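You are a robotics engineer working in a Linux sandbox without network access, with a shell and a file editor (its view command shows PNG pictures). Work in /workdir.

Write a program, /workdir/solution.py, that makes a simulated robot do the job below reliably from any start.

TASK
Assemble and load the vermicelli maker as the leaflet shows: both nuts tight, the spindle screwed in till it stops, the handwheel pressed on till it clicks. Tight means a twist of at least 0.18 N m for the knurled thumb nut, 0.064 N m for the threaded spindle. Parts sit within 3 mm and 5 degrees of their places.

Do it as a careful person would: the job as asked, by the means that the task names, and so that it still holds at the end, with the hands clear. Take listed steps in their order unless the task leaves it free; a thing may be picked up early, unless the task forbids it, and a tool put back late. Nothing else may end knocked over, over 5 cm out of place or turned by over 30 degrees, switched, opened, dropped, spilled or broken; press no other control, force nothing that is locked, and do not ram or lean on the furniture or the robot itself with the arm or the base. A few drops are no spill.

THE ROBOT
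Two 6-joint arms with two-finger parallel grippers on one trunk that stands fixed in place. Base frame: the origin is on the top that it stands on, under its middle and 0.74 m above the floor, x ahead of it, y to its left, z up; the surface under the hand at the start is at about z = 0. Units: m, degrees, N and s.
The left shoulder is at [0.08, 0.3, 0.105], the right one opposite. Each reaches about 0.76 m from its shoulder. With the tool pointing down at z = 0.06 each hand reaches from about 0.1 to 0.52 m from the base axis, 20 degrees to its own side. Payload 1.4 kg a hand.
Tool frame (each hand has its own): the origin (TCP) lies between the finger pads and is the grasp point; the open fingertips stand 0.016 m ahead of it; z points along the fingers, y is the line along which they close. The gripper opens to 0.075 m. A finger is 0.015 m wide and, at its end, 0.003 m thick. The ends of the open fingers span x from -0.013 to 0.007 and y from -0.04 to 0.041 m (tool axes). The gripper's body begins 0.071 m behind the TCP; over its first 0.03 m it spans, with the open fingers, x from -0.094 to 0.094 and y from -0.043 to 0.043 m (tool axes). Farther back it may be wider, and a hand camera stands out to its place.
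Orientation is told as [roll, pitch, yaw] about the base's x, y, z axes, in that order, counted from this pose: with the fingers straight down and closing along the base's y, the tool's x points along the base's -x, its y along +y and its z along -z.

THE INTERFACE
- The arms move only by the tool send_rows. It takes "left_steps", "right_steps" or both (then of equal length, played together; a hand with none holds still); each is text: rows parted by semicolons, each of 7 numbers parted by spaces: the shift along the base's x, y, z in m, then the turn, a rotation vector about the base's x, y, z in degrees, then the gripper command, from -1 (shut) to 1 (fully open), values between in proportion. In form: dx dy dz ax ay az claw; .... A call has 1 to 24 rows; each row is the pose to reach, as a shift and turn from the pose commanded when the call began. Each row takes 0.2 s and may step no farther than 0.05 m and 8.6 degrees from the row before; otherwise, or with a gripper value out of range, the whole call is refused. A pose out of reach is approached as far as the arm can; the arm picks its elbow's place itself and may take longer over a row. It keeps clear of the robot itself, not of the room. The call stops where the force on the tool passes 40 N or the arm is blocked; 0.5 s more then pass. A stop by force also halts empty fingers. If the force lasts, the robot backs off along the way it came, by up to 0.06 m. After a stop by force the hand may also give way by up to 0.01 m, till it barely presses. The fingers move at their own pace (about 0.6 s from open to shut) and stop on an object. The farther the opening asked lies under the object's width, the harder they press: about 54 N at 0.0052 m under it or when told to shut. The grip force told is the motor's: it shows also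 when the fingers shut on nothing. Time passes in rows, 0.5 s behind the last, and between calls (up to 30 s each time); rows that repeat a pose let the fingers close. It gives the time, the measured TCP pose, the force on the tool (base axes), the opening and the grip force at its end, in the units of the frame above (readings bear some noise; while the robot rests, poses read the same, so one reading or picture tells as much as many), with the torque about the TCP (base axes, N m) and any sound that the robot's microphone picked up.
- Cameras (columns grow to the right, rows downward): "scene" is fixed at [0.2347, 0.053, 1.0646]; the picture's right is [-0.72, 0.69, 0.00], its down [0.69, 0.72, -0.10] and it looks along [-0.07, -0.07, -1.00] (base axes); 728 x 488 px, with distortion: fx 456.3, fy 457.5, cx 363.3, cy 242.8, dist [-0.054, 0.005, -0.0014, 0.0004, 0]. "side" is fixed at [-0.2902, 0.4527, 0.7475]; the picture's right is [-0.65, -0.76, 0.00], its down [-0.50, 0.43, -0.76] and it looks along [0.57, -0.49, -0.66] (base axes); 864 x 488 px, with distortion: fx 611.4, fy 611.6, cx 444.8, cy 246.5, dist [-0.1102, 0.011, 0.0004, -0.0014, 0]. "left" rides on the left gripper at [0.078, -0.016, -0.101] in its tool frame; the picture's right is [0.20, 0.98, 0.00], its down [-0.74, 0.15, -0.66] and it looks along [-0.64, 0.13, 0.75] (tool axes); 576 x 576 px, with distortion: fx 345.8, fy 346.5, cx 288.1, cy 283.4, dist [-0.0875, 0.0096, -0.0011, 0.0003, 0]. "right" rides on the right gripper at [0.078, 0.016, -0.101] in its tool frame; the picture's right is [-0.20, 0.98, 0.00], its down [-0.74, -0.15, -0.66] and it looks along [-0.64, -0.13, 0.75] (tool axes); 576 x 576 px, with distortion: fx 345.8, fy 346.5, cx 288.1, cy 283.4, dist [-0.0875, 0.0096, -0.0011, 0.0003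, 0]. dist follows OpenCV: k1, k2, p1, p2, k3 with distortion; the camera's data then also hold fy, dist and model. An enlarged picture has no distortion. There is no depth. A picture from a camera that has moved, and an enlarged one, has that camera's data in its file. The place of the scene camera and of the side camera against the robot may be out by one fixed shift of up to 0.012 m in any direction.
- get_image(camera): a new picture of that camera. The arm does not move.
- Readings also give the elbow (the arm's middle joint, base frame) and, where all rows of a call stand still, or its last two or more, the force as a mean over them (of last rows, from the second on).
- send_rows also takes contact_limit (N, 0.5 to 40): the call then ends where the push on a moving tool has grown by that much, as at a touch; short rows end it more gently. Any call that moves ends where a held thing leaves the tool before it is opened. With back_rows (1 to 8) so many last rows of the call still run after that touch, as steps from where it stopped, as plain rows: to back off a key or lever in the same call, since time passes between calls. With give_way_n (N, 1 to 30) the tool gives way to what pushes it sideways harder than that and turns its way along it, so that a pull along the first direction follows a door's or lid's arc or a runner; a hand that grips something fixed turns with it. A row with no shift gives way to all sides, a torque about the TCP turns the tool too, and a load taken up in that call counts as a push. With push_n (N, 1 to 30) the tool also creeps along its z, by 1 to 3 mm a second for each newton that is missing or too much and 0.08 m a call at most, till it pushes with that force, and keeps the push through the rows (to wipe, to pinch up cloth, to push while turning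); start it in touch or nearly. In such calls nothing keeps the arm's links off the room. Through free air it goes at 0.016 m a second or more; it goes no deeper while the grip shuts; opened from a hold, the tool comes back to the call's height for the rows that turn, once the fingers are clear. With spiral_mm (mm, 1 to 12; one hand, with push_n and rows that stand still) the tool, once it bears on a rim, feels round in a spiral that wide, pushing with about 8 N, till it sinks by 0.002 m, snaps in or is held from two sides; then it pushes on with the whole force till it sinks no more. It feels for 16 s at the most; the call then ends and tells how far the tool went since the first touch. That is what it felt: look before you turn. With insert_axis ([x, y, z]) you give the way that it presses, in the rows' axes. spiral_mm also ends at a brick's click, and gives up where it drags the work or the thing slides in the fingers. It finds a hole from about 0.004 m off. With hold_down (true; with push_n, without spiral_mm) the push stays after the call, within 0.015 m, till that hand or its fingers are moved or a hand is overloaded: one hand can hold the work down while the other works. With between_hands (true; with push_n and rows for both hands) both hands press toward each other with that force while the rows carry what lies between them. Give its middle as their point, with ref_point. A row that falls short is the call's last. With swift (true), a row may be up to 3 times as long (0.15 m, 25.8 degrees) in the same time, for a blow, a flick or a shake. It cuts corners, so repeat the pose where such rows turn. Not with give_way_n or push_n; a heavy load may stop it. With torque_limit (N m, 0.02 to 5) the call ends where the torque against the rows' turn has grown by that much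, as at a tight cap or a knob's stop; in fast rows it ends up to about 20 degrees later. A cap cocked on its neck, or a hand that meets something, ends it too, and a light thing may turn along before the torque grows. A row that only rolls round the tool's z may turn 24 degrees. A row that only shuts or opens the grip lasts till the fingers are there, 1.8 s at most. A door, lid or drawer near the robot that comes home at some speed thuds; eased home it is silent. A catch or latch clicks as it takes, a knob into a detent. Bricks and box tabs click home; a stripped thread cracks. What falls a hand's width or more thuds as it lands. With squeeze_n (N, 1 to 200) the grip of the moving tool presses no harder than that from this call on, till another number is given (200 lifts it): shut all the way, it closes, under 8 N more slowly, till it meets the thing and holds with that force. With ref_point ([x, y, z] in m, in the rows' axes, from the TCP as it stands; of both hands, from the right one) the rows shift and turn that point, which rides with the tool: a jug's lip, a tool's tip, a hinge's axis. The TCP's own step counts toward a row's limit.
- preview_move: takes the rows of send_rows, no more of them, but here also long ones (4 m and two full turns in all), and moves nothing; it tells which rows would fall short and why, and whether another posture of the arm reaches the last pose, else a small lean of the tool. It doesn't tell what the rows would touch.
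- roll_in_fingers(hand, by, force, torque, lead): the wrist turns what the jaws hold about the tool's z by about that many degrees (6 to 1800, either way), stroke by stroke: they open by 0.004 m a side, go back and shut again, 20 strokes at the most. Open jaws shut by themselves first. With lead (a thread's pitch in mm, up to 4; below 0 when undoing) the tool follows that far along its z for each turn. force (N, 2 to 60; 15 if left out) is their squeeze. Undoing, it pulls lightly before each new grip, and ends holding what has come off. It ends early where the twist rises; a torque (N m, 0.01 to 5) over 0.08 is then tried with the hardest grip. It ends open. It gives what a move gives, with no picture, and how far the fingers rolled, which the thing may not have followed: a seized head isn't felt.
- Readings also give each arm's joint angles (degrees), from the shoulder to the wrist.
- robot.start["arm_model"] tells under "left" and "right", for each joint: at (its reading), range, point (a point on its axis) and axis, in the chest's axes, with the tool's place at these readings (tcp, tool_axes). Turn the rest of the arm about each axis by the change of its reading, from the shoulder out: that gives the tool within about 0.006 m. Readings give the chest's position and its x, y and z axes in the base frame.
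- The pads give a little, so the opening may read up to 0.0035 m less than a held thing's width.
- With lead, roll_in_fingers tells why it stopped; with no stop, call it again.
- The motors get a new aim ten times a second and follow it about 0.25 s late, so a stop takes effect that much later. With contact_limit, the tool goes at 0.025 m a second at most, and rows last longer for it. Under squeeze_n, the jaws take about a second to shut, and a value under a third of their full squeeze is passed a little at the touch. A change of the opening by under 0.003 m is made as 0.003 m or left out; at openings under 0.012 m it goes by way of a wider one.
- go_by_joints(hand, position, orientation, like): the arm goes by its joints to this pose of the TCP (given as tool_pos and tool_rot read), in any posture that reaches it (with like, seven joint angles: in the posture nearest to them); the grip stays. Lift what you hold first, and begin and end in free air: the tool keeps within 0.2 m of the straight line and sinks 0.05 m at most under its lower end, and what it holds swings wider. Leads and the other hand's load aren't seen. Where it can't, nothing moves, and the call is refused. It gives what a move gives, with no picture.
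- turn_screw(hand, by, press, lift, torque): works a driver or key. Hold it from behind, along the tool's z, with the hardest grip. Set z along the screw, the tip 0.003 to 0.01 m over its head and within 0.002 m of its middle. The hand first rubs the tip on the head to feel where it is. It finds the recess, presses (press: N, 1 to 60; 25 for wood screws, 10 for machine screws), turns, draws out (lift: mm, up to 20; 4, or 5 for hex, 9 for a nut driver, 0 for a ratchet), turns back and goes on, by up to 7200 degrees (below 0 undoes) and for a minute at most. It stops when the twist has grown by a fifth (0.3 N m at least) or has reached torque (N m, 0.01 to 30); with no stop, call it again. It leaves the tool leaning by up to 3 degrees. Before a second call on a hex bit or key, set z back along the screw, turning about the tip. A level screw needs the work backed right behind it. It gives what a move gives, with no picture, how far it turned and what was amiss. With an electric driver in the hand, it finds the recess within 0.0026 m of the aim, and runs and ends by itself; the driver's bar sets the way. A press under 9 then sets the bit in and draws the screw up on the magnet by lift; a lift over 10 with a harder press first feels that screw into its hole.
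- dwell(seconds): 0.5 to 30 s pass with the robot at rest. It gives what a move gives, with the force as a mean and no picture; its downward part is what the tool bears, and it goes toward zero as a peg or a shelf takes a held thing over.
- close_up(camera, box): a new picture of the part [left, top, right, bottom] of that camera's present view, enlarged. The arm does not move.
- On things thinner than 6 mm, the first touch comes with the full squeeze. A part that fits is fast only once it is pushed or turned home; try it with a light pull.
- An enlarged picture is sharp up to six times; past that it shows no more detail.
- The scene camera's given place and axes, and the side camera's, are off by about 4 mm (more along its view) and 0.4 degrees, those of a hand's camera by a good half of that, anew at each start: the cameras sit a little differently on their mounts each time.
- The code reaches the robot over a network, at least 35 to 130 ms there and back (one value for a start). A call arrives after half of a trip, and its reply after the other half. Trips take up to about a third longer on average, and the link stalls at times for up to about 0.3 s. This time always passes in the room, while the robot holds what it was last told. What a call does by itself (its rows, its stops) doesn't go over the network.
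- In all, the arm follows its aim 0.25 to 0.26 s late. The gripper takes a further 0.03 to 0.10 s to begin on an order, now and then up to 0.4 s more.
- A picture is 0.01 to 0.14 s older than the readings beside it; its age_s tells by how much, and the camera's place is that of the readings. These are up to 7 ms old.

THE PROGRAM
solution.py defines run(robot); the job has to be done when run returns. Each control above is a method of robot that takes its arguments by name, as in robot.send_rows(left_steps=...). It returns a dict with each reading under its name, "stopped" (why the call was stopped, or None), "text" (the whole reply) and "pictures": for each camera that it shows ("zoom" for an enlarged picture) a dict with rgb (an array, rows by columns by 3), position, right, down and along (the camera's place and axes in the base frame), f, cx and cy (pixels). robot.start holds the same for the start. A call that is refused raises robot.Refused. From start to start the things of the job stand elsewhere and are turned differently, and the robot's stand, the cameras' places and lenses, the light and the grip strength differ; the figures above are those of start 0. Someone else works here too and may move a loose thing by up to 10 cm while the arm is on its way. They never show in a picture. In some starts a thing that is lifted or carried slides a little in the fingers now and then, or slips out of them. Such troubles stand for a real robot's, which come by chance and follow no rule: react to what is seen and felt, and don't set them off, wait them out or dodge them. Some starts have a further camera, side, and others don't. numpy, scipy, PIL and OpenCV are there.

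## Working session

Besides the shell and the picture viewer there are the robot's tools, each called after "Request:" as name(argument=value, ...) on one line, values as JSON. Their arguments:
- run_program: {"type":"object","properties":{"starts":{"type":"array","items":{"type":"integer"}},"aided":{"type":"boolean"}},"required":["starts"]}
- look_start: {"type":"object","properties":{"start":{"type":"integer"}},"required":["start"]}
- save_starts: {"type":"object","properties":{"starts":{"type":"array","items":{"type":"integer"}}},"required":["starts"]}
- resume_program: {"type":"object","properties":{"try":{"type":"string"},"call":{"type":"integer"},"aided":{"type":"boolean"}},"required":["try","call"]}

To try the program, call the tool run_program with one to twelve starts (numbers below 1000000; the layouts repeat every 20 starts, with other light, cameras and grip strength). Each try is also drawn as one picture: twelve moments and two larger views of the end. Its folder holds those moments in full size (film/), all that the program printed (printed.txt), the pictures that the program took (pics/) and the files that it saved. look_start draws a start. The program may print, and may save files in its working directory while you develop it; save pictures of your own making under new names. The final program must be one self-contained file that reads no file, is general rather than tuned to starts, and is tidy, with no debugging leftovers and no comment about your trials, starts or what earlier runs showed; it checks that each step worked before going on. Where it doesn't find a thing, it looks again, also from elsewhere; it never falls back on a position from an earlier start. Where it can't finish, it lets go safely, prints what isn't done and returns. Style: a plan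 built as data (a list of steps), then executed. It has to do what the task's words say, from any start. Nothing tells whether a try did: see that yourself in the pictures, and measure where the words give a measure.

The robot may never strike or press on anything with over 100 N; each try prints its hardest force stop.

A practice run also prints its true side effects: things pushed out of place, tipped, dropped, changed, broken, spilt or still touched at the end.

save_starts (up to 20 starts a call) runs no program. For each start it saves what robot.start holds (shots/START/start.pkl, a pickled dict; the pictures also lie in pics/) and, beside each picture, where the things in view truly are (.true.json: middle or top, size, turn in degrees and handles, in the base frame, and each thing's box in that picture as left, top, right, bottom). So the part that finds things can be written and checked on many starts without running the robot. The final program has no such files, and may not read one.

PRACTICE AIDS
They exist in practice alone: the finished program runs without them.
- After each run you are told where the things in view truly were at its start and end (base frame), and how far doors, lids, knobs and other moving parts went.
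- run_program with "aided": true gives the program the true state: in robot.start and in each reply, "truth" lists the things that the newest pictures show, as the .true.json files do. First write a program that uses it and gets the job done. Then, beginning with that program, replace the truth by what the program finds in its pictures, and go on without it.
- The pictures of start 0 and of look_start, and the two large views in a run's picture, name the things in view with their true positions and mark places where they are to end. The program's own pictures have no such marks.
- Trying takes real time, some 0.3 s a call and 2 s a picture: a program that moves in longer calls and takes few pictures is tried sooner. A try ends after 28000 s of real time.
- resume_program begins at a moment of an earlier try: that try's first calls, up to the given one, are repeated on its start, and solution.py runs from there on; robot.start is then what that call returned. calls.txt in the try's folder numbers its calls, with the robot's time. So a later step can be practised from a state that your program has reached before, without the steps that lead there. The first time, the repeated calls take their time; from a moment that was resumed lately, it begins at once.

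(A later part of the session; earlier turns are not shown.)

```bash
cd /workdir/work; cat p8_find.py
```

```text
# ---------------------------------------------------------------- finding things

AREA = np.array([[0.0, -0.72], [0.76, 0.72]])
TABLE_COLOUR = np.array([0.483, 0.64, 0.562], np.float32)
COLOURS = {
    "green": ((125, 0.13, 0.22), (175, 0.42, 2.0)),
    "blue": ((195, 0.25, 0.15), (235, 1.0, 2.0)),
    "red": ((-10, 0.42, 0.2), (18, 1.0, 2.0)),
    "pink": ((-40, 0.25, 0.25), (-8, 0.8, 2.0)),
    "tan": ((20, 0.12, 0.15), (62, 1.0, 2.0)),
    "white": ((-60, 0.0, 0.55), (300, 0.14, 2.0)),
    "dark": ((-60, 0.0, 0.0), (300, 1.0, 0.42)),
}


@dataclass
class Look:
    """How a thing shows from above: a colour that fills a share of a patch (m) round its middle.

    tipped are its tilts where it lies over a board's edge, fallen those in which it may lie otherwise than upright.
    """
    colour: str
    patch: float
    share: float
    tipped: tuple = ()
    fallen: tuple = ()
    yaws: range = None
    rolls: bool = False


LOOKS = {
    "stand": Look("blue", 0.1, 0.4, yaws=range(0, 180, 4)),
    "board": Look("tan", 0.2, 0.55, yaws=range(0, 180, 3)),
    "leaflet": Look("not green", 0.1, 0.8, yaws=range(-30, 31, 2)),
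    "crossbar": Look("blue", 0.06, 0.12, (), (90, 180, 270), yaws=range(0, 180, 4)),
    "handwheel": Look("dark", 0.07, 0.15, (10,), (150,)),
    "piston": Look("red", 0.04, 0.25, (15,), (135, 180)),
    "dough": Look("white", 0.03, 0.4, (14,), (90,), rolls=True),
    "spindle": Look("not green", 0.03, 0.2, (), (84,)),
    "barrel": Look("not green", 0.04, 0.1, (14,), (90,)),
    "die": Look("tan", 0.04, 0.4, (13,), (90, 180)),
    "nut": Look("tan", 0.02, 0.3, (14, 32, 50), (90, 180)),
}


def attitudes(kind, tilts):
    """The turns of a thing that is tilted by these angles, in all directions."""
    turns = []
    for by in tilts:
        count = int(np.pi * SHAPES[kind].high[2] * np.sin(np.radians(by)) / 0.008 + 8) if by % 180 else 1
        turns += [rot([0, 0, yaw]) @ rot([0, by, 0]) for yaw in LOOKS[kind].yaws or np.arange(count) * 360 / count]
    return turns


def resting(shape, R, view, pixel, floor):
    """The pose of a turned shape that rests on a floor and has its middle at a pixel."""
    height = -((np.vstack(shape.corners) - shape.middle) @ R[2]).min()
    return pose(view.on_level(pixel, floor + height) - R @ shape.middle, R)


class TopView(View):
    """One camera's pictures of the table, joined and redrawn as if it looked straight down."""

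    PIXEL = 0.00125

    def __init__(self, views):
        eye, size = views[0].eye, tuple(int(n) for n in (AREA[1] - AREA[0])[::-1] / self.PIXEL)
        cx, cy = (AREA[1] - eye[:2])[::-1] / self.PIXEL
        super().__init__(dict(rgb=np.zeros((size[1], size[0], 3)), f=eye[2] / self.PIXEL, cx=cx, cy=cy),
                         pose(eye, np.array([[0, -1, 0], [-1, 0, 0], [0, 0, -1]])))
        self.covered = np.zeros(size[::-1], bool)
        grid = np.dstack([*np.meshgrid(np.arange(size[0]), np.arange(size[1])), np.ones(size[::-1])])
        rays = (grid - [cx, cy, 0]).reshape(-1, 3) * [1, 1, self.f] @ self.T[:3, :3].T
        for view in views:
            pixels, depth = view.project(eye + rays)
            seen = (view.inside(pixels, 1) & (depth > 0)).reshape(size[::-1])
            self.rgb[seen] = view.sample(pixels.reshape(*seen.shape, 2), 0.5)[seen]
            self.covered |= seen
        smooth = self.blurred(1.2)
        hue, saturation, _ = np.moveaxis(cv2.cvtColor(smooth / 255, cv2.COLOR_RGB2HSV), 2, 0)
        greenish = (np.abs(hue - 140) < 45) & (saturation > 0.15)
        table = np.median(smooth[greenish], axis=0) if greenish.any() else 255 * TABLE_COLOUR
        self.hsv = cv2.cvtColor(smooth * (TABLE_COLOUR / table), cv2.COLOR_RGB2HSV)
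        self.hsv[..., 0] = wrap(self.hsv[..., 0] - 120) + 120

    def edges(self, image, ignored):
        """The image's edge maps, spread a little, without the ignored pixels."""
        inner = cv2.erode(self.covered.astype(np.uint8), disc(3)) & ~ignored
        return np.array([cv2.GaussianBlur(cv2.dilate(m, None), (0, 0), 0.8) for m in edge_maps(image) * inner])

    def coloured(self, name):
        inside = cv2.inRange(self.hsv, *map(np.float32, COLOURS[name.split()[-1]])) > 0
        return (inside != name.startswith("not")) & self.covered

    def share(self, mask, patch):
        return cv2.blur(mask.astype(np.float32), (int(patch / self.PIXEL) | 1,) * 2)

    def silhouette(self, placed, margin=0.0):
        """The pixels that placed shapes cover."""
        mask = np.zeros(self.covered.shape, np.uint8)
        for shape, T in placed:
            for piece in shape.corners:
                pixels, depth = self.project(apply(T, piece))
                if depth.min() > 0.02:
                    cv2.fillConvexPoly(mask, cv2.convexHull(np.rint(pixels).astype(np.int32)), 1)
        return cv2.distanceTransform(1 - mask, cv2.DIST_L2, 3) * self.PIXEL <= margin

    def candidates(self, kind, edges, taken, count, fallen=False):
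        """The poses, outside the taken pixels, at which a thing's outline lies best on the edges."""
        shape, look = SHAPES[kind], LOOKS[kind]
        turns = attitudes(kind, (0, *look.tipped) + (look.fallen if fallen or look.rolls else ()))
        allowed = (self.share(self.coloured(look.colour), look.patch) >= look.share) & self.covered & ~taken
        cell, floor = int(0.1 * self.f), 0.005 if kind in GRIPS else 0.0
        edges = np.pad(edges, ((0, 0), (cell, cell), (cell, cell)))
        best, which = np.zeros(allowed.shape, np.float32), np.zeros(allowed.shape, int)
        for top, left in itertools.product(*(range(0, n, cell) for n in allowed.shape)):
            rows, columns = np.nonzero(allowed[top:top + cell, left:left + cell])
            if not len(rows):
                continue
            low, size = np.array([left + columns.min(), top + rows.min()]), np.array([np.ptp(columns), np.ptp(rows)]) + 1
            box = slice(low[1], low[1] + size[1]), slice(low[0], low[0] + size[0])
            for k, R in enumerate(turns):
                outline = Outline(shape, resting(shape, R, self, low + size // 2, floor), self, spacing=4.0)
                total = np.zeros(size[::-1], np.float32)
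                for (u, v), way in zip(np.rint(outline.pixels).astype(int) - size // 2 + cell, direction_bins(outline.normals)):
                    total += edges[way, v:v + size[1], u:u + size[0]]
                total /= len(outline.pixels) + 8
                which[box][total > best[box]] = k
                best[box] = np.maximum(best[box], total)
        best[~allowed], found = 0, []
        while len(found) < count and best.max() > 0.3:
            v, u = np.unravel_index(np.argmax(best), best.shape)
            found.append(resting(shape, turns[which[v, u]], self, (u, v), floor))
            if DBG.get('verbose'): print('     cand', kind, round(float(best[v, u]), 2), mm(Thing(kind, shape, found[-1]).middle), round(tilt(found[-1]))) #dbg
            cv2.circle(best, (int(u), int(v)), int(0.6 * np.max(shape.high - shape.low) / self.PIXEL), 0, -1)
        return found

    def table_end(self):
        """The y of the table's left end, if the view shows it."""
        table = cv2.morphologyEx(self.coloured("green").astype(np.uint8), cv2.MORPH_OPEN, np.ones((9, 9))) > 0
        beyond = self.covered & ~self.coloured("pink")
        ends = [u for v, u in enumerate(np.argmax(table, axis=1)) if u > 12 and beyond[v, u - 12]]
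        if len(ends) > 80 and np.percentile(ends, 10) > np.percentile(ends, 40) - 12:
            return self.on_level((np.percentile(ends, 25), 0), 0.0)[1]
        return None

    def over_table(self):
        table = np.zeros(self.covered.shape, np.uint8)
        green = cv2.morphologyEx(self.coloured("green").astype(np.uint8), cv2.MORPH_OPEN, disc(7))
        if green.any():
            cv2.fillConvexPoly(table, cv2.convexHull(cv2.findNonZero(green)), 1)
        return table > 0

    def cloth(self, taken):
        """The pixels of cloths on the table: pink or yellow patches, outside the taken pixels, that are bigger than a part."""
        cloth, table = np.zeros_like(taken), self.over_table()
        for colour in ("pink", "tan"):
            mask = cv2.morphologyEx(self.coloured(colour).astype(np.uint8), cv2.MORPH_CLOSE, disc(2)) & table & ~taken
            _, labels, sizes, _ = cv2.connectedComponentsWithStats(cv2.morphologyEx(mask, cv2.MORPH_OPEN, disc(8)))
            cloth |= (sizes[labels, cv2.CC_STAT_AREA] * self.PIXEL ** 2 > 0.004) & (labels > 0)
        return cv2.morphologyEx(cloth.astype(np.uint8), cv2.MORPH_CLOSE, disc(14)) > 0

    def mounds(self, mask):
        """A shape that heaps up over the masked pixels."""
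        depth, shape = cv2.distanceTransform(mask.astype(np.uint8), cv2.DIST_L2, 5), Cloth()
        while depth.max() * self.PIXEL > 0.016:
            v, u = np.unravel_index(np.argmax(depth), depth.shape)
            radius, at = 1000 * self.PIXEL * depth[v, u], 1000 * self.on_level((u, v), 0.01)[:2]
            shape.tube(0, 0.5 * radius, radius, at=at).tube(0, 1.1 * radius, 0.6 * radius, at=at)
            cv2.circle(depth, (int(u), int(v)), int(1.1 * depth[v, u]), 0, -1)
        return shape


def disc(radius):
    return cv2.getStructuringElement(cv2.MORPH_ELLIPSE, (2 * radius + 1,) * 2)


def merit(part):
    return part.score - 0.2 * (tilt(part.T) > 70 and not LOOKS[part.kind].rolls)


def among(part, others, within):
    return any(t.kind == part.kind and np.linalg.norm(t.middle - part.middle) < within for t in others)


def identify(kind, guess, view, blockers, supports):
    """The attitude and pose, near a guess, in which a part fits a picture best."""
    shape, look = SHAPES[kind], LOOKS[kind]
    middle = apply(guess, shape.middle)
    ways = np.array([rot([0, 0, yaw])[:, 0] for yaw in range(0, 360, 15)])
    raised = supports.distance([*middle[:2], 0.005] + (shape.high[0] + 0.003) * ways) < 0
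    pixel, floor = view.project(middle)[0][0], 0.008 * raised.mean()

    def best(turns):
        guesses = [resting(shape, R, view, pixel, floor) for R in turns]
        found = [fit(shape, T, [view], stiffness((0.01, 0.01, 0.004), 6), blockers, 0.008, coarse=2) for T in guesses]
        return max(found, key=lambda f: f.score - 0.04 * (4 < tilt(f.T) < 70))

    def like_guess(by):
        turns = attitudes(kind, [by])
        return sorted(turns, key=lambda R: angle(R[:, 2], guess[:3, 2]))[:None if abs(tilt(guess) - by) > 20 and len(turns) < 17 else 4]

    if look.yaws:
        flat = rot([0, 0, heading(guess[:3, 1]) - 90])
        families = [[flat @ rot([dip, 0, 0]) @ rot([0, by, 0]) for dip in (-7, 0, 7)] for by in (0, *look.fallen)]
    else:
        downhill = unit(-(raised - raised.mean()) @ ways)
        families = [[np.eye(3)] + [rot(by * np.cross(UP, downhill)) for by in look.tipped if downhill.any()]]
        families += [like_guess(by) for by in look.fallen]
    found = [best(turns) for turns in families]
    if DBG.get('verbose'): print('     id', [(round(tilt(f.T)), round(f.score, 2), round(f.evidence)) for f in found]) #dbg
    return max(found, key=lambda f: f.count * f.score ** 3 * (1.0 if f is found[0] else 0.8))


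def grounded(shape, T, eye, supports):
    """A pose moved along the line of sight until the shape rests on its supports."""
    ray, points = unit(T[:3, 3] - eye), skin([1000 * piece for piece in shape.corners], 3)
    T = shifted(T, -0.015 * ray)
    for _ in range(6):
        T = shifted(T, ray * np.clip(supports.distance(apply(T, points)).min(), -0.01, 0.02))
    return T


class Survey:
    """Finds the stand, the furnishings and the loose parts, with the scene camera first and then from the hands."""

    def __init__(self, cell):
        self.cell = cell
        self.mapped, self.disproved = False, []

    def missing(self):
        """The kinds of parts that are neither mounted, held nor known to lie somewhere."""
        cell = self.cell
        known = [*cell.loose.values(), *cell.mounted.values(), *(arm.load for arm in cell.arms if arm.load)]
        needed = {step.part: step.kind for step in PLAN}.values()
        return list((Counter(needed) - Counter(thing.kind for thing in known)).elements())

    def scene_view(self):
        cell = self.cell
        for arm in cell.arms:
            cell.tuck(arm)
        grid = [(x, y, 0) for x in np.linspace(0.05, 0.62, 12) for y in np.linspace(-0.55, 0.55, 22)]
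        return [cell.scene.whole()] + cell.scene.tiles(np.array(grid))

    def hand_looks(self, arms=None, near=None):
        """Bring the hands' cameras over one stretch of the table after another, first of all near a place."""
        cell = self.cell
        looks = [(arm, (x, -arm.mirror * y), (0, -20, 20)) for x, y in ((0.36, 0.42), (0.38, 0.2), (0.42, 0.0), (0.22, 0.08), (0.22, 0.45))
                 for arm in arms or cell.arms]
        if near is not None:
            arm = min(cell.arms, key=lambda a: np.linalg.norm(a.chain.base - near))
            inward = near[:2] + 0.08 * unit((arm.chain.base - near)[:2])
            looks[:0] = [(arm, near[:2], (0, -20, 20)), (arm, inward, (0, -20, 20)), (arm, near[:2], (-50, -35)), (arm, near[:2], (50, 35))]
        for arm, target, swings in looks:
            cell.tuck(cell.other(arm))
            obstacles = cell.obstacles(arm)
            options = cell.viewpoints(arm, np.append(target, 0), (0.34, 0.3), (58, 50, 68), swings)
            q = next((q for q, _ in options if arm.clearance(q, obstacles) > 0.03), None)
            if q is not None:
                arm.grip(FULL_OPENING)
                arm.travel(q)
                yield arm.eye

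    def begin(self):
        """Get to know the table and the arms' errors."""
        cell = self.cell
        for arm in cell.arms:
            arm.glide(turned(shifted(arm.T, 0.07 * UP), [0, -20, 0]))
        views = self.scene_view()
        self.find_furnishings(TopView(views), cell.scene)
        if cell.stand is None:
            for eye in self.hand_looks():
                self.find_furnishings(TopView([eye.whole()]), eye)
                if cell.stand is not None:
                    break
            else:
                raise Trouble("the stand can't be found")
        for view in views:
            view.T = cell.scene.T
        self.study(TopView(views), cell.scene)
        for arm in cell.arms:
            cell.calibrate(arm)
            cell.tuck(arm)
        for eye in self.hand_looks(cell.arms[:1]) if "wall" not in cell.fixed else ():
            self.study(TopView([eye.whole()]), eye)
            if "wall" in cell.fixed:
                break

    def look_over(self):
        """Look for all that is missing with the scene camera."""
        self.study(TopView(self.scene_view()), self.cell.scene)

    def search(self, kind, near):
        """Look from the hands until a part of this kind is plainly seen; else keep the likeliest one."""
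        cell, doubtful = self.cell, []
        for eye in self.hand_looks(near=near):
            self.study(TopView([eye.whole()]), eye)
            doubtful += [cell.loose.pop(part.name) for part in cell.lying(kind) if part.score < 0.66]
            if cell.lying(kind):
                return
        if doubtful:
            cell.add_loose(max(doubtful, key=merit))

    def review(self):
        """Forget the loose parts that the scene camera shows to have gone. Gives whether there were any."""
        cell, count = self.cell, len(self.cell.loose)
        for part in [part for part in cell.loose.values() if part.eye is cell.scene]:
            hidden = cell.hands(cell.scene) + cell.things(without=[part], with_cloth=False)
            if Group(hidden).hides(around(part.middle, part.radius) + part.radius * UP, cell.scene.T[:3, 3], 0.01).mean() > 0.25:
                continue
            view = cell.scene.zoom(around(part.middle, part.radius + 0.015))
            found = fit(part.shape, part.T, [view], stiffness(0.004, 3.0), hidden, 0.008)
            log('  review', part.name, round(found.score, 2), round(part.score, 2), found.count, dd(found.T, part.T)) #dbg
            if found.count > 30 and found.score < 0.7 * part.score:
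                del cell.loose[part.name]
        return len(cell.loose) < count

    def find_stand(self):
        """Find the stand anew, wherever it may have been moved to."""
        cell = self.cell
        top = TopView(self.scene_view())
        robot = top.silhouette(cell.hands(cell.scene), 0.01)
        guesses = [turned(T, [0, 0, 180 * (T[:3, 0] @ cell.stand[:3, 0] < 0)])
                   for T in top.candidates("stand", top.edges(top.rgb, robot), robot, 2)]
        prior = stiffness((0.01, 0.01, 0.001), (0.1, 0.1, 3))
        found = max((fit(cell.assembly(), T, [top], prior, cell.hands(cell.scene)) for T in [cell.stand, *guesses]), key=lambda f: f.score)
        log('  stand', round(found.score, 2), dd(found.T, cell.stand)) #dbg
        if found.score > 0.45:
            cell.stand = found.T

    def find_furnishings(self, top, eye):
        """The stand, the boards and the leaflet. Their sizes also tell how high the scene camera is."""
        cell = self.cell
        robot, beyond = top.silhouette(cell.hands(eye), 0.01), cv2.erode(top.over_table().astype(np.uint8), disc(6)) == 0
        table = View(dict(rgb=np.dstack([60 * top.coloured("green")] * 3), f=top.f, cx=top.centre[0], cy=top.centre[1]), top.T)
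        placed = {}
        for kind, view, count in (("stand", top, 1), ("board", top, 2), ("leaflet", table, 1)):
            taken = robot | top.silhouette([(SHAPES[name.split()[-1]], f.T) for name, f in placed.items()])
            for k, guess in enumerate(top.candidates(kind, top.edges(view.rgb, beyond), taken, count)):
                options = [(kind, guess)] + [("rack", turned(guess, [0, 0, yaw])) for yaw in (0, 180) if kind == "board"]
                fits = [(name, fit(SHAPES[name], T, [view], stiffness((0.01, 0.01, 0.008), (0.1, 0.1, 3)), cell.hands(eye)))
                        for name, T in options]
                name, found = max(fits, key=lambda o: o[1].evidence)
                log('  found', name, round(found.score, 2), mm(found.T[:3, 3]), round(heading(found.T[:3, 0]), 1)) #dbg
                if found.score > (0.4 if kind == "leaflet" else 0.55):
                    placed[name if kind != "board" else f"{k} {name}"] = found
        heights = [f.T[2, 3] for name, f in placed.items() if name != "leaflet"]
        if heights and eye is cell.scene:
            eye.T = shifted(eye.T, -np.mean(heights) * UP)
        for name, found in placed.items():
            T = pose([*top.on_level(top.project(found.T[:3, 3])[0][0], np.mean(heights or [0]))[:2], 0],
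                     rot([0, 0, heading(found.T[:3, 0])]))
            if name == "stand":
                cell.stand = turned(T, [0, 0, 180 * (T[0, 0] < 0)])
            else:
                cell.fixed.setdefault(name, Thing(name, SHAPES[name.split()[-1]], T))

    def study(self, top, eye):
        """Take from a top view the table's end, the cloths and the missing parts."""
        cell = self.cell
        end = top.table_end() if "wall" not in cell.fixed else None
        if end is not None:
            wall = Shape().block((-900, 0, 0), (1200, 300, 900), edges=False)
            cell.fixed["wall"] = Thing("wall", wall, pose([0, end - 0.02, 0]))
        boards = top.silhouette([(t.shape, t.T) for t in cell.fixed.values() if t.kind in ("board", "rack")])
        rims = cv2.morphologyEx(boards.astype(np.uint8), cv2.MORPH_GRADIENT, disc(3)) > 0
        tall = [t for t in cell.fixed.values() if t.kind in ("mast", "leaflet", "plate")] + list(cell.loose.values())
        taken = top.silhouette(cell.hands(eye), 0.01) | top.silhouette([(t.shape, t.T) for t in tall], 0.002)
        stand = top.silhouette([(SHAPES["stand"], cell.stand)] + [(p.shape, cell.stand @ p.T) for p in cell.mounted.values()])
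        cloth = top.cloth(taken | stand | boards | rims)
        fresh = top.mounds(cloth & ~np.asarray(self.mapped))
        if fresh.tubes:
            cell.fixed[f"{len(cell.fixed)} cloth"] = Thing("cloth", fresh, np.eye(4))
        self.mapped = self.mapped | (top.covered & ~taken)
        taken |= (cv2.erode(cloth.astype(np.uint8), disc(6)) > 0) | ~top.over_table()
        seat = top.silhouette([(Shape().tube(40, 165, 40), cell.stand)])
        self.find_parts(top, eye, top.edges(top.rgb, rims), taken | seat, stand)

    def find_parts(self, top, eye, edges, taken, stand):
        """Search for the parts as they usually lie, then as if fallen over. Each find hides its pixels from the rest."""
        cell, examined, options = self.cell, [], []
        for (fallen, need), kind in itertools.product(((False, 0.72), (False, 0.5), (True, 0.4)), LOOKS):
            count = self.missing().count(kind)
            if not count:
                continue
            guesses = top.candidates(kind, edges, taken | (stand & (kind == "crossbar")), count + 2, fallen)
            if kind == "spindle":
                guesses[:0] = [t.T @ pose(np.array([*HOLDER, 8]) / 1000) for t in cell.fixed.values() if t.kind == "rack"]
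            for part in (Thing(kind, SHAPES[kind], guess) for guess in guesses):
                if sum(p.kind == kind and merit(p) > 0.8 and p.name == kind for p in options) < count and not among(part, examined, 0.006):
                    examined.append(Thing(kind, part.shape, part.T))
                    if self.examine(part, eye) and (merit(part) > 0.8 or not among(part, self.disproved, 0.015)):
                        options.append(part)
            for part in sorted(options, key=merit, reverse=True):
                if part.name == kind and merit(part) > need and self.accept(part):
                    taken = taken | top.silhouette([(part.shape, part.T)], 0.001)

    def examine(self, part, eye):
        """Take a close look at a guessed part. Gives whether it could lie there."""
        cell = self.cell
        supports, blockers = cell.supports(), cell.hands(eye) + cell.things(with_cloth=False)
        view = eye.zoom(around(part.middle, part.radius + 0.012))
        found = identify(part.kind, part.T, view, blockers, supports)
        in_holder = part.kind == "spindle" and tilt(found.T) < 20
        part.eye = eye
        part.T, part.score = found.T if in_holder else grounded(part.shape, found.T, view.eye, supports), found.score
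        log('  option', part.kind, round(found.score, 2), found.count, mm(part.middle), round(tilt(part.T)), mm(part.T[2, 3] - found.T[2, 3])); keep('id' + part.kind, part.shape, found.T, [view], blockers) #dbg
        return found.count > 25 and abs(part.T[2, 3] - found.T[2, 3]) < 0.015 and part.middle[2] < 0.02 + part.radius

    def accept(self, part):
        cell = self.cell
        outline = apply(part.T, part.shape.edges(UP, 0.004)[0])
        free = all(t.shape.distance(apply(inv(t.T), [part.middle]))[0] > 0.005 and np.linalg.norm(t.middle - part.middle) > 0.024
                   and t.shape.distance(apply(inv(t.T), outline)).min() > -0.0025 for t in cell.loose.values())
        if free and part.kind in self.missing():
            cell.add_loose(part)
        return part.name in cell.loose
```

```bash
cd /workdir/work; cat p6_arm.py p7_cell.py
```

```text
# ---------------------------------------------------------------- cameras and arms

class Trouble(Exception):
    """Something did not work out; the step may be tried again."""


class Eye:
    """One camera: T is where it is believed to be, stand where it last saw the stand."""

    def __init__(self, robot, name):
        picture = robot.start["pictures"][name]
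        self.robot, self.name, self.first = robot, name, View(picture)
        self.T, self.stand = self.first.T, None
        self.radial = np.zeros(2) if picture.get("dist") is None else np.array(picture["dist"][:2])

    def whole(self):
        return View(self.robot.get_image(camera=self.name)["pictures"][self.name], self.T)

    def pixels(self, points, T=None):
        """Where points are in the camera's plain picture, now or from another pose."""
        local = apply(inv(self.T if T is None else T), points)
        flat = np.clip(local[:, :2] / np.maximum(local[:, 2:], 0.02), -1.3, 1.3)
        r2 = np.sum(flat ** 2, axis=1, keepdims=True)
        return self.first.centre + self.first.f * flat * (1 + self.radial[0] * r2 + self.radial[1] * r2 ** 2)

    def enlarged(self, low, high):
        size = self.first.size
        low, high = np.clip(low, 0, size), np.clip(high, 0, size)
        span = size * max(((high - low) / size).max(), 1 / 6)
        low = np.clip((low + high - span) / 2, 0, size - span)
        box = [int(v) for v in (*low, *(low + span))]
        return View(self.robot.close_up(camera=self.name, box=box)["pictures"]["zoom"], self.T)

    def zoom(self, points):
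        """An enlarged picture that covers the points, as far as the camera sees them."""
        pixels = self.pixels(points)
        return self.enlarged(pixels.min(axis=0), pixels.max(axis=0))

    def tiles(self, points):
        """Enlarged pictures of those ninths of the view that hold any of the points."""
        ninth = self.first.size / 3
        cells = {tuple(cell) for cell in (self.pixels(points) // ninth).astype(int) if 0 <= cell.min() and cell.max() < 3}
        return [self.enlarged((np.array(cell) - 0.1) * ninth, (np.array(cell) + 1.1) * ninth) for cell in sorted(cells)]


def around(centre, reach):
    """Points on a ball."""
    ways = box_corners((-1, -1, -1), (1, 1, 1)) / np.sqrt(3)
    return centre + reach * np.vstack([ways, np.eye(3), -np.eye(3)])


class Arm:
    """One arm. Its methods take and give true poses; the path is laid out in joint readings."""

    STICTION = np.array([0.4, 0.5, -0.5, 0.7, 0.6, 0.5])
    ROOMY = 0.028

    def __init__(self, cell, side):
        self.cell, self.side, self.mirror = cell, side, 1 if side == "right" else -1
        self.chain = Chain(cell.robot.start, side)
        self.errors = Errors(self.chain)
        self.eye = Eye(cell.robot, side)
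        self.load, self.held, self.opening = None, None, FULL_OPENING
        self.mount, self.barred = np.eye(4), []
        self.update(cell.robot.start)
        self.aim = self.q
        self.calibrate_mount()
        self.update(cell.robot.start)

    def update(self, reading):
        angles = Rotation.from_euler("xyz", reading[self.side + "_tool_rot"], degrees=True)
        self.read = pose(reading[self.side + "_tool_pos"], angles.as_matrix() @ TOOL_DOWN)
        self.q = self.chain.solve(self.read, np.array(reading[self.side + "_joint angles"])[Chain.JOINTS])[0]
        self.T = self.errors.true(self.q)
        self.eye.T = self.T @ self.mount
        self.gap = float(reading[self.side + "_finger_gap"])
        self.reading = reading

    def calibrate_mount(self):
        """Find where the camera truly sits from its view of the open fingertips."""
        view = self.eye.first
        self.mount = view.T = inv(self.read) @ view.T
        found = fit(fingertip_edges(), np.eye(4), [view], stiffness(0.003, 0.2), search=0.006)
        if found.score > 0.5 and self.gap > FULL_OPENING - 0.001:
            self.mount = inv(found.T) @ self.mount

    # ------------------------------------------------ the space that it takes up

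    def body(self, q=None, with_camera=True):
        """Hand and links as placed shapes."""
        q = self.q if q is None else q
        joints = self.chain.links(q)[1]
        links = [(Shape().tube(-30, 1000 * np.linalg.norm(b - a) + 30, 38), upright(a, b - a))
                 for a, b in zip(joints[1:4], joints[2:5])]
        return [(hand_shape(round(self.gap * 1000), self.mirror, with_camera), self.errors.true(q))] + links

    def distances(self, q, obstacles, gap=None, spacing=10, loaded=True):
        """How far the points of hand, forearm and load are from the obstacles; fingertips may come nearer."""
        T, joints = self.errors.true(q), self.chain.links(q)[1]
        hand = hand_skin(round((self.gap if gap is None else gap) * 1000), self.mirror, spacing)
        links = np.vstack([np.linspace(joints[2], joints[3], 10), np.linspace(joints[3], joints[4], 4)])
        links = (links[:, None] + around(0, 0.04)).reshape(-1, 3)
        points, allowance = [apply(T, hand), links], [fingertip_allowance(hand), np.zeros(len(links))]
        if loaded and self.load:
            points.append(apply(T @ self.held, self.load.shape.edges(UP, 0.008)[0]))
            allowance.append(np.full(len(points[-1]), 0.003))
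        spread = apply(T, hand_skin(75, self.mirror, spacing))
        own = np.minimum(from_segment(spread, joints[1], joints[2]) - 0.044,
                         from_segment(spread, joints[0] - 0.06 * UP, joints[0] + 0.02 * UP) - 0.058).clip(None, FAR)
        own -= FAR * any(np.abs(q - barred).max() < 5 for barred in self.barred)
        return np.concatenate([obstacles.distance(np.vstack(points)) + np.concatenate(allowance), own])

    def clearance(self, q, obstacles, **how):
        return float(self.distances(q, obstacles, **how).min())

    def reach(self, T, seed=None):
        """Joint readings for a true pose, or None."""
        q, margin = self.errors.joints(T, seed)
        return q if margin > 3.0 else None

    def reach_all(self, poses):
        """Joint readings for each of some neighbouring poses, or None."""
        joints = []
        for T in poses:
            joints.append(self.reach(T, joints[0] if joints else None))
            if joints[-1] is None:
                return None
        return joints

    # ------------------------------------------------ paths

    def paced(self, corners, pace):
        """Rows along a joint path; pace is the share of the greatest step, for all or for each leg."""
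        rows = []
        for a, b, share in zip(corners, corners[1:], np.broadcast_to(pace, len(corners) - 1)):
            poses = [self.chain.forward(q) for q in np.linspace(a, b, 7)]
            steps = np.array([difference(n, m) for m, n in zip(poses, poses[1:])])
            need = 6 * max(np.linalg.norm(steps[:, :3], axis=1).max() / 0.04, np.linalg.norm(steps[:, 3:], axis=1).max() / 7.5)
            rows += list(np.linspace(a, b, int(need / share) + 2)[1:])
        return rows

    def line(self, goal, count=None, start=None):
        """Joint readings along the straight way to a true pose."""
        path = [self.aim if start is None else start]
        origin = self.errors.true(path[0])
        step = difference(goal, origin)
        count = count or int(max(np.linalg.norm(step[:3]) / 0.01, np.linalg.norm(step[3:]) / 4)) + 1
        for k in range(1, count + 1):
            q, margin = self.errors.joints(between(origin, goal, k / count), path[-1])
            if margin < 1.5:
                raise Trouble(f"the {self.side} hand can't reach that far")
            path.append(q)
        return path[1:]

    def way_out(self, q, obstacles):
        """Short steps from a tight spot into free room."""
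        path = [q]
        ways = [unit([np.cos(t), np.sin(t), 0.3]) for t in np.arange(8) * np.pi / 4] + [UP]
        while len(path) < 20 and self.clearance(path[-1], obstacles) < self.ROOMY:
            T = self.errors.true(path[-1])
            outward = np.cross(unit(np.append((T[:3, 3] - self.chain.base)[:2], 0)), UP)
            options = [self.errors.joints(turned(shifted(T, 0.012 * way), lean * outward), path[-1])
                       for way in ways for lean in (0, 3)]
            options = [n for n, margin in options if margin > min(3.0, self.chain.margin(path[-1]))]
            if not options:
                break
            path.append(min(options, key=lambda n: np.exp(-self.distances(n, obstacles) / 0.006).sum()))
        return path

    def detour(self, start, goal, free):
        """The corners of a free way between two postures, from two random trees that grow toward each other."""
        random, trees = np.random.default_rng(0), ([[start]], [[goal]])

        def grow(tree, aim):
            way = min(tree, key=lambda w: np.abs(w[-1] - aim) @ (3, 3, 2, 1, 1, 0.7))
            rows = list(itertools.takewhile(free, self.paced([way[-1], aim], 0.5)))
            tree += [way + [q] for q in rows[::-5]]
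            return way + rows[-1:]

        for k in range(250):
            first = grow(trees[k % 2], random.uniform(np.minimum(start, goal) - 30, np.maximum(start, goal) + 30))
            second = grow(trees[1 - k % 2], first[-1])
            if np.allclose(first[-1], second[-1]):
                corners, way = (first + second[-2::-1])[::1 - 2 * (k % 2)], [start]
                while len(corners) > 1:
                    far = next((n for n in range(len(corners) - 1, 1, -1) if all(map(free, self.paced([corners[0], corners[n]], 0.5)))), 1)
                    corners, way = corners[far:], way + [corners[far]]
                return way
        return None

    def route(self, goal, obstacles):
        """Rows that lead to the goal's joint readings, clear of the obstacles."""
        out, back = self.way_out(self.aim, obstacles), self.way_out(goal, obstacles)[::-1]
        a, b, lift = out[-1], back[0], np.array([0, -10, 0, 3, 0, 0])
        margin = min(3.0, self.chain.margin(a) - 0.1, self.chain.margin(b) - 0.1)
        plain = [[a, b]] + [[a, *via, b] for k in (1, 2, 3) for via in ([(a + b) / 2 + k * lift], [a + k * lift, b + k * lift])]
        for room in (0.02, 0.012):
            need = min(room, self.clearance(a, obstacles) - 0.002, self.clearance(b, obstacles) - 0.002)

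            def free(q):
                return self.chain.margin(q) > margin and self.clearance(q, obstacles) > need

            way = next((way for way in plain if all(map(free, self.paced(way, 0.5)))), None) or self.detour(a, b, free)
            log('  route', self.side, room, way and len(way), mm(need)) if not way or len(way) > 2 else None #dbg
            if way:
                pace = [0.45] * (len(out) - 1) + [0.55 if self.load else 0.8] * (len(way) - 1) + [0.45] * (len(back) - 1)
                return self.paced(out + way[1:-1] + back, pace)
        raise Trouble(f"no free way for the {self.side} arm")

    # ------------------------------------------------ moving

    def play(self, path, openings, options):
        origin = self.chain.forward(self.aim)
        rows = [[*difference(self.chain.forward(q), origin), 2 * opening / FULL_OPENING - 1] for q, opening in zip(path, openings)]
        text = ";".join(" ".join(f"{value:.5f}" for value in row) for row in rows)
        try:
            reply = self.cell.note(self.cell.robot.send_rows(**{self.side + "_steps": text}, **options))
        except self.cell.robot.Refused as refusal:
            raise Trouble(f"the robot refused a move: {refusal}")
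        self.aim, self.opening = path[-1], openings[-1]
        if reply["stopped"] or "out of reach" in reply["text"]:
            row = re.search(r"row (\d+)", reply["text"])
            if "left the tool" in reply["text"]:
                self.load = None
            elif row:
                self.barred.append(path[min(int(row[1]), len(path)) - 1])
            self.aim = self.q
            raise Trouble(f"the {self.side} arm was stopped: {reply['stopped'] or 'out of reach'}")

    def follow(self, path, openings=None, **options):
        """Play rows of joint readings."""
        if not options.get("swift"):
            path = self.paced([self.aim, *path], 1.08)
        openings = [self.opening] * len(path) if openings is None else openings
        for first in range(0, len(path), 24):
            self.play(path[first:first + 24], openings[first:first + 24], options)

    def travel(self, goal):
        if goal is None:
            raise Trouble(f"the {self.side} hand can't get there")
        if np.abs(goal - self.aim).max() > 0.5:
            self.follow(self.route(goal, self.cell.obstacles(self)))

    def glide(self, goal):
        self.follow(self.line(goal))

    def trembling(self, path, first, last):
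        """The path with a small to and fro in every joint, which keeps the joints from sticking."""
        sizes = np.linspace(first, last, len(path))
        return [q + self.STICTION * size * (-1) ** k for k, (q, size) in enumerate(zip(path, sizes))] + [path[-1]]

    def ease(self, path, size=1.4):
        """Follow a short path slowly and come to rest at its end."""
        self.follow(self.trembling(path, size, size)[:-1] + self.trembling([path[-1]] * 7, size, 0.6)[len(path) % 2:])

    def pressing(self, path, force):
        """The path with aims that make the held part's foot, or the fingertips, press down with a force."""
        foot = self.held[:3, 3] if self.load else PAD
        return [self.chain.bearing(q, apply(self.chain.forward(q), foot), -f * UP)
                for q, f in zip(path, np.broadcast_to(force, len(path)))]

    def settle(self, goal, within=0.001):
        """Come to rest on a true pose in free air."""
        for _ in range(3):
            way = self.line(goal)
            self.follow(way + self.trembling([way[-1]] * 16, 1.9, 0.6))
            self.aim = self.aim + 0.7 * (self.q - self.aim)
            if np.linalg.norm(self.T[:3, 3] - goal[:3, 3]) < within:
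                break

    def draw_back(self, by):
        """Draw the hand back along its fingers, unless that brings it nearer to something."""
        obstacles, path = self.cell.obstacles(self), self.line(self.T @ pose([0, 0, -by]), 6, self.q)
        if self.clearance(path[-1], obstacles) > min(self.clearance(self.q, obstacles), 0.02) - 0.001:
            self.follow(path)

    def back_off(self):
        """Relax and leave a tight spot."""
        self.follow(self.paced([self.aim] + self.way_out(self.q, self.cell.obstacles(self)), 0.3))

    def grip(self, opening, **options):
        self.follow([self.aim] * 2, openings=[opening] * 2, **options)


# ---------------------------------------------------------------- the workplace

class Thing:
    def __init__(self, name, shape, T):
        self.name, self.shape, self.T = name, shape, T
        self.kind, self.score, self.eye = name.split()[-1], 0.0, None

    @property
    def middle(self):
        return apply(self.T, self.shape.middle)

    @property
    def radius(self):
        return float(np.max(self.shape.high - self.shape.low) / 2 * 1.2)


class Cell:
    """The robot and what is known of the things round it. Mounted parts are placed in the stand's frame."""

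    def __init__(self, robot):
        self.robot, self.clicks, self.last_arm = robot, 0, None
        self.arms = [Arm(self, "left"), Arm(self, "right")]
        self.scene = Eye(robot, "scene")
        self.stand, self.mounted, self.loose, self.fixed = None, {}, {}, {}
        self.fixed["table"] = Thing("table", Shape().block((-900, -900, -100), (1200, 900, 0), edges=False), np.eye(4))
        self.fixed["mast"] = Thing("mast", Shape().tube(0, 600, 50), np.eye(4))
        for arm in self.arms:
            plate = Shape().block((-38, -102, 0), (38, 102, 10), edges=False)
            self.fixed[arm.side + " plate"] = Thing("plate", plate, pose([*arm.chain.base[:2], 0]))

    def note(self, reading):
        self.clicks += bool(re.search("heard:.*(click|snap)", reading["text"]))
        for arm in self.arms:
            arm.update(reading)
        return reading

    def other(self, arm):
        return self.arms[arm is self.arms[0]]

    def assembly(self, without=()):
        parts = [(part.shape, part.T) for part in self.mounted.values() if part not in without]
        return Group([(SHAPES["stand"], np.eye(4))] + parts)

    def lying(self, kind):
        return [part for part in self.loose.values() if part.kind == kind]

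    def things(self, without=(), with_cloth=True):
        placed = [(t.shape, t.T) for t in (*self.fixed.values(), *self.loose.values())
                  if t not in without and (with_cloth or t.kind not in ("cloth", "table", "wall"))]
        return placed + ([] if self.stand is None else [(self.assembly(without), self.stand)])

    def obstacles(self, arm, without=(), with_arm=True):
        other = self.other(arm)
        load = [(other.load.shape, other.T @ other.held)] if other.load else []
        return Group(self.things(without) + (other.body() + load if with_arm else []))

    def hands(self, eye, without=None):
        """What of the robot and its loads can hide things from a camera."""
        loads = [(arm.load.shape, arm.T @ arm.held) for arm in self.arms if arm.load and arm.load is not without]
        return loads + [piece for arm in self.arms for piece in arm.body(with_camera=arm.eye is not eye)]

    def supports(self):
        """What parts may lie on."""
        level = [(t.shape, t.T) for t in self.fixed.values() if t.kind in ("table", "board", "rack", "plate")]
        return Group(level + [(SHAPES["stand"], self.stand)])

    def add_loose(self, part):
        part.name = next(name for k in itertools.count() if (name := f"{k} {part.kind}") not in self.loose)
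        self.loose[part.name] = part

    def forget(self, part):
        self.loose = {name: other for name, other in self.loose.items() if other is not part}

    def free_spots(self, arm):
        """Level places with room round them, within an arm's easy reach; the best first."""
        everything, supports, spots = self.obstacles(arm, with_arm=False), self.supports(), []
        disk = np.array([r * rot([0, 0, yaw])[:, 0] for yaw in range(0, 360, 30) for r in (0.02, 0.04)])
        for x, y in itertools.product(np.arange(0.18, 0.5, 0.02), np.arange(-0.2, 0.21, 0.02)):
            at = np.array([x, arm.chain.base[1] + y, 0.03])
            floors = at[2] - supports.distance(at + disk)
            if np.ptp(floors) < 0.001 and everything.distance(at + disk).min() > 0.018:
                room = np.mean(everything.distance(at + 2.5 * disk) > 0.018)
                spots.append((room - 2 * abs(np.linalg.norm((at - arm.chain.base)[:2]) - 0.3), np.append(at[:2], floors[0])))
        best = []
        for _, spot in sorted(spots, key=lambda s: -s[0]):
            if all(np.linalg.norm(spot - other) > 0.07 for other in best):
                best.append(spot)
        return best[:4]

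    def tuck(self, arm):
        """Fold the arm away, out of the scene camera's view of the work."""
        arm.travel(np.array([-25.0 if arm.side == "left" else -45.0, -50, 110, 70, 90, 0]))

    # ------------------------------------------------ looking

    def viewpoints(self, arm, target, distances, elevations, swings=range(-75, 76, 15)):
        """Reachable joint readings from which the arm's camera has the target in clear view."""
        home = heading(arm.chain.base - target)
        glances = [(12, 0), (24, 0), (20, 22), (20, -22), (34, 0)]
        for distance, elevation, side, (below, past) in itertools.product(distances, elevations, swings, glances):
            camera = target + distance * (rot([0, 0, home + side]) @ rot([0, -elevation, 0]))[:, 0]
            R = leaning(home + side + past + 180, 90 - elevation - below)
            q = arm.reach(pose(camera - R @ arm.mount[:3, 3], R))
            if q is not None:
                yield q, camera

    def see_stand(self, eye, views, search=0.0, loose=(0.004, 0.5, 2.0), without=()):
        """Fit the assembly, without the parts whose places are in doubt, in a camera's pictures."""
        shift, lean, turn = loose
        prior = stiffness(shift, (lean, lean, turn))
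        guess, assembly = self.stand if eye.stand is None else eye.stand, self.assembly(without)
        blockers = self.hands(eye) + [(t.shape, t.T) for t in self.loose.values()] + [(p.shape, guess @ p.T) for p in without]
        found = fit(assembly, guess, views, prior, blockers, search)
        return fit(assembly, found.T, views, prior, blockers, coarse=2) if search else found

    def stand_corners(self):
        height = max([0.165] + [corners_of(p.shape, p.T)[:, 2].max() for p in self.mounted.values()])
        return apply(self.stand, np.vstack([box_corners((-0.07, -0.095, 0), (0.07, 0.095, 0.01)),
                                            box_corners((-0.02, -0.08, 0.1), (0.02, 0.08, height + 0.01))]))

    def calibrate(self, arm):
        """Learn the arm's errors from its camera's views of the stand."""
        sightings, target = [], apply(self.stand, [0, 0, 0.07])
        for distance, elevation, side in ((0.33, 40, 0), (0.28, 50, -45), (0.24, 55, 0), (0.28, 50, 45), (0.3, 25, 45),
                                          (0.24, 35, 10), (0.3, 25, -40)):
            obstacles = self.obstacles(arm)
            options = self.viewpoints(arm, target, [distance], [elevation, elevation - 8], [side, 0.7 * side, 0.4 * side])
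            q = next((q for q, _ in options if arm.clearance(q, obstacles) > 0.03), None)
            if q is None:
                continue
            arm.travel(q)
            arm.eye.stand = None
            rough = len(sightings) < 2
            view = arm.eye.whole() if rough else arm.eye.zoom(self.stand_corners())
            found = self.see_stand(arm.eye, [view], 0.045 if rough else 0.012, (0.02, 4.0, 4.0))
            if found.score > 0.5:
                sightings.append((arm.q, self.stand @ inv(found.T) @ arm.T))
                arm.errors = arm.errors.fitted(sightings)
                arm.update(arm.reading)
        arm.eye.stand = None
        if len(sightings) < 3:
            raise Trouble(f"the {arm.side} camera did not see the stand")
```

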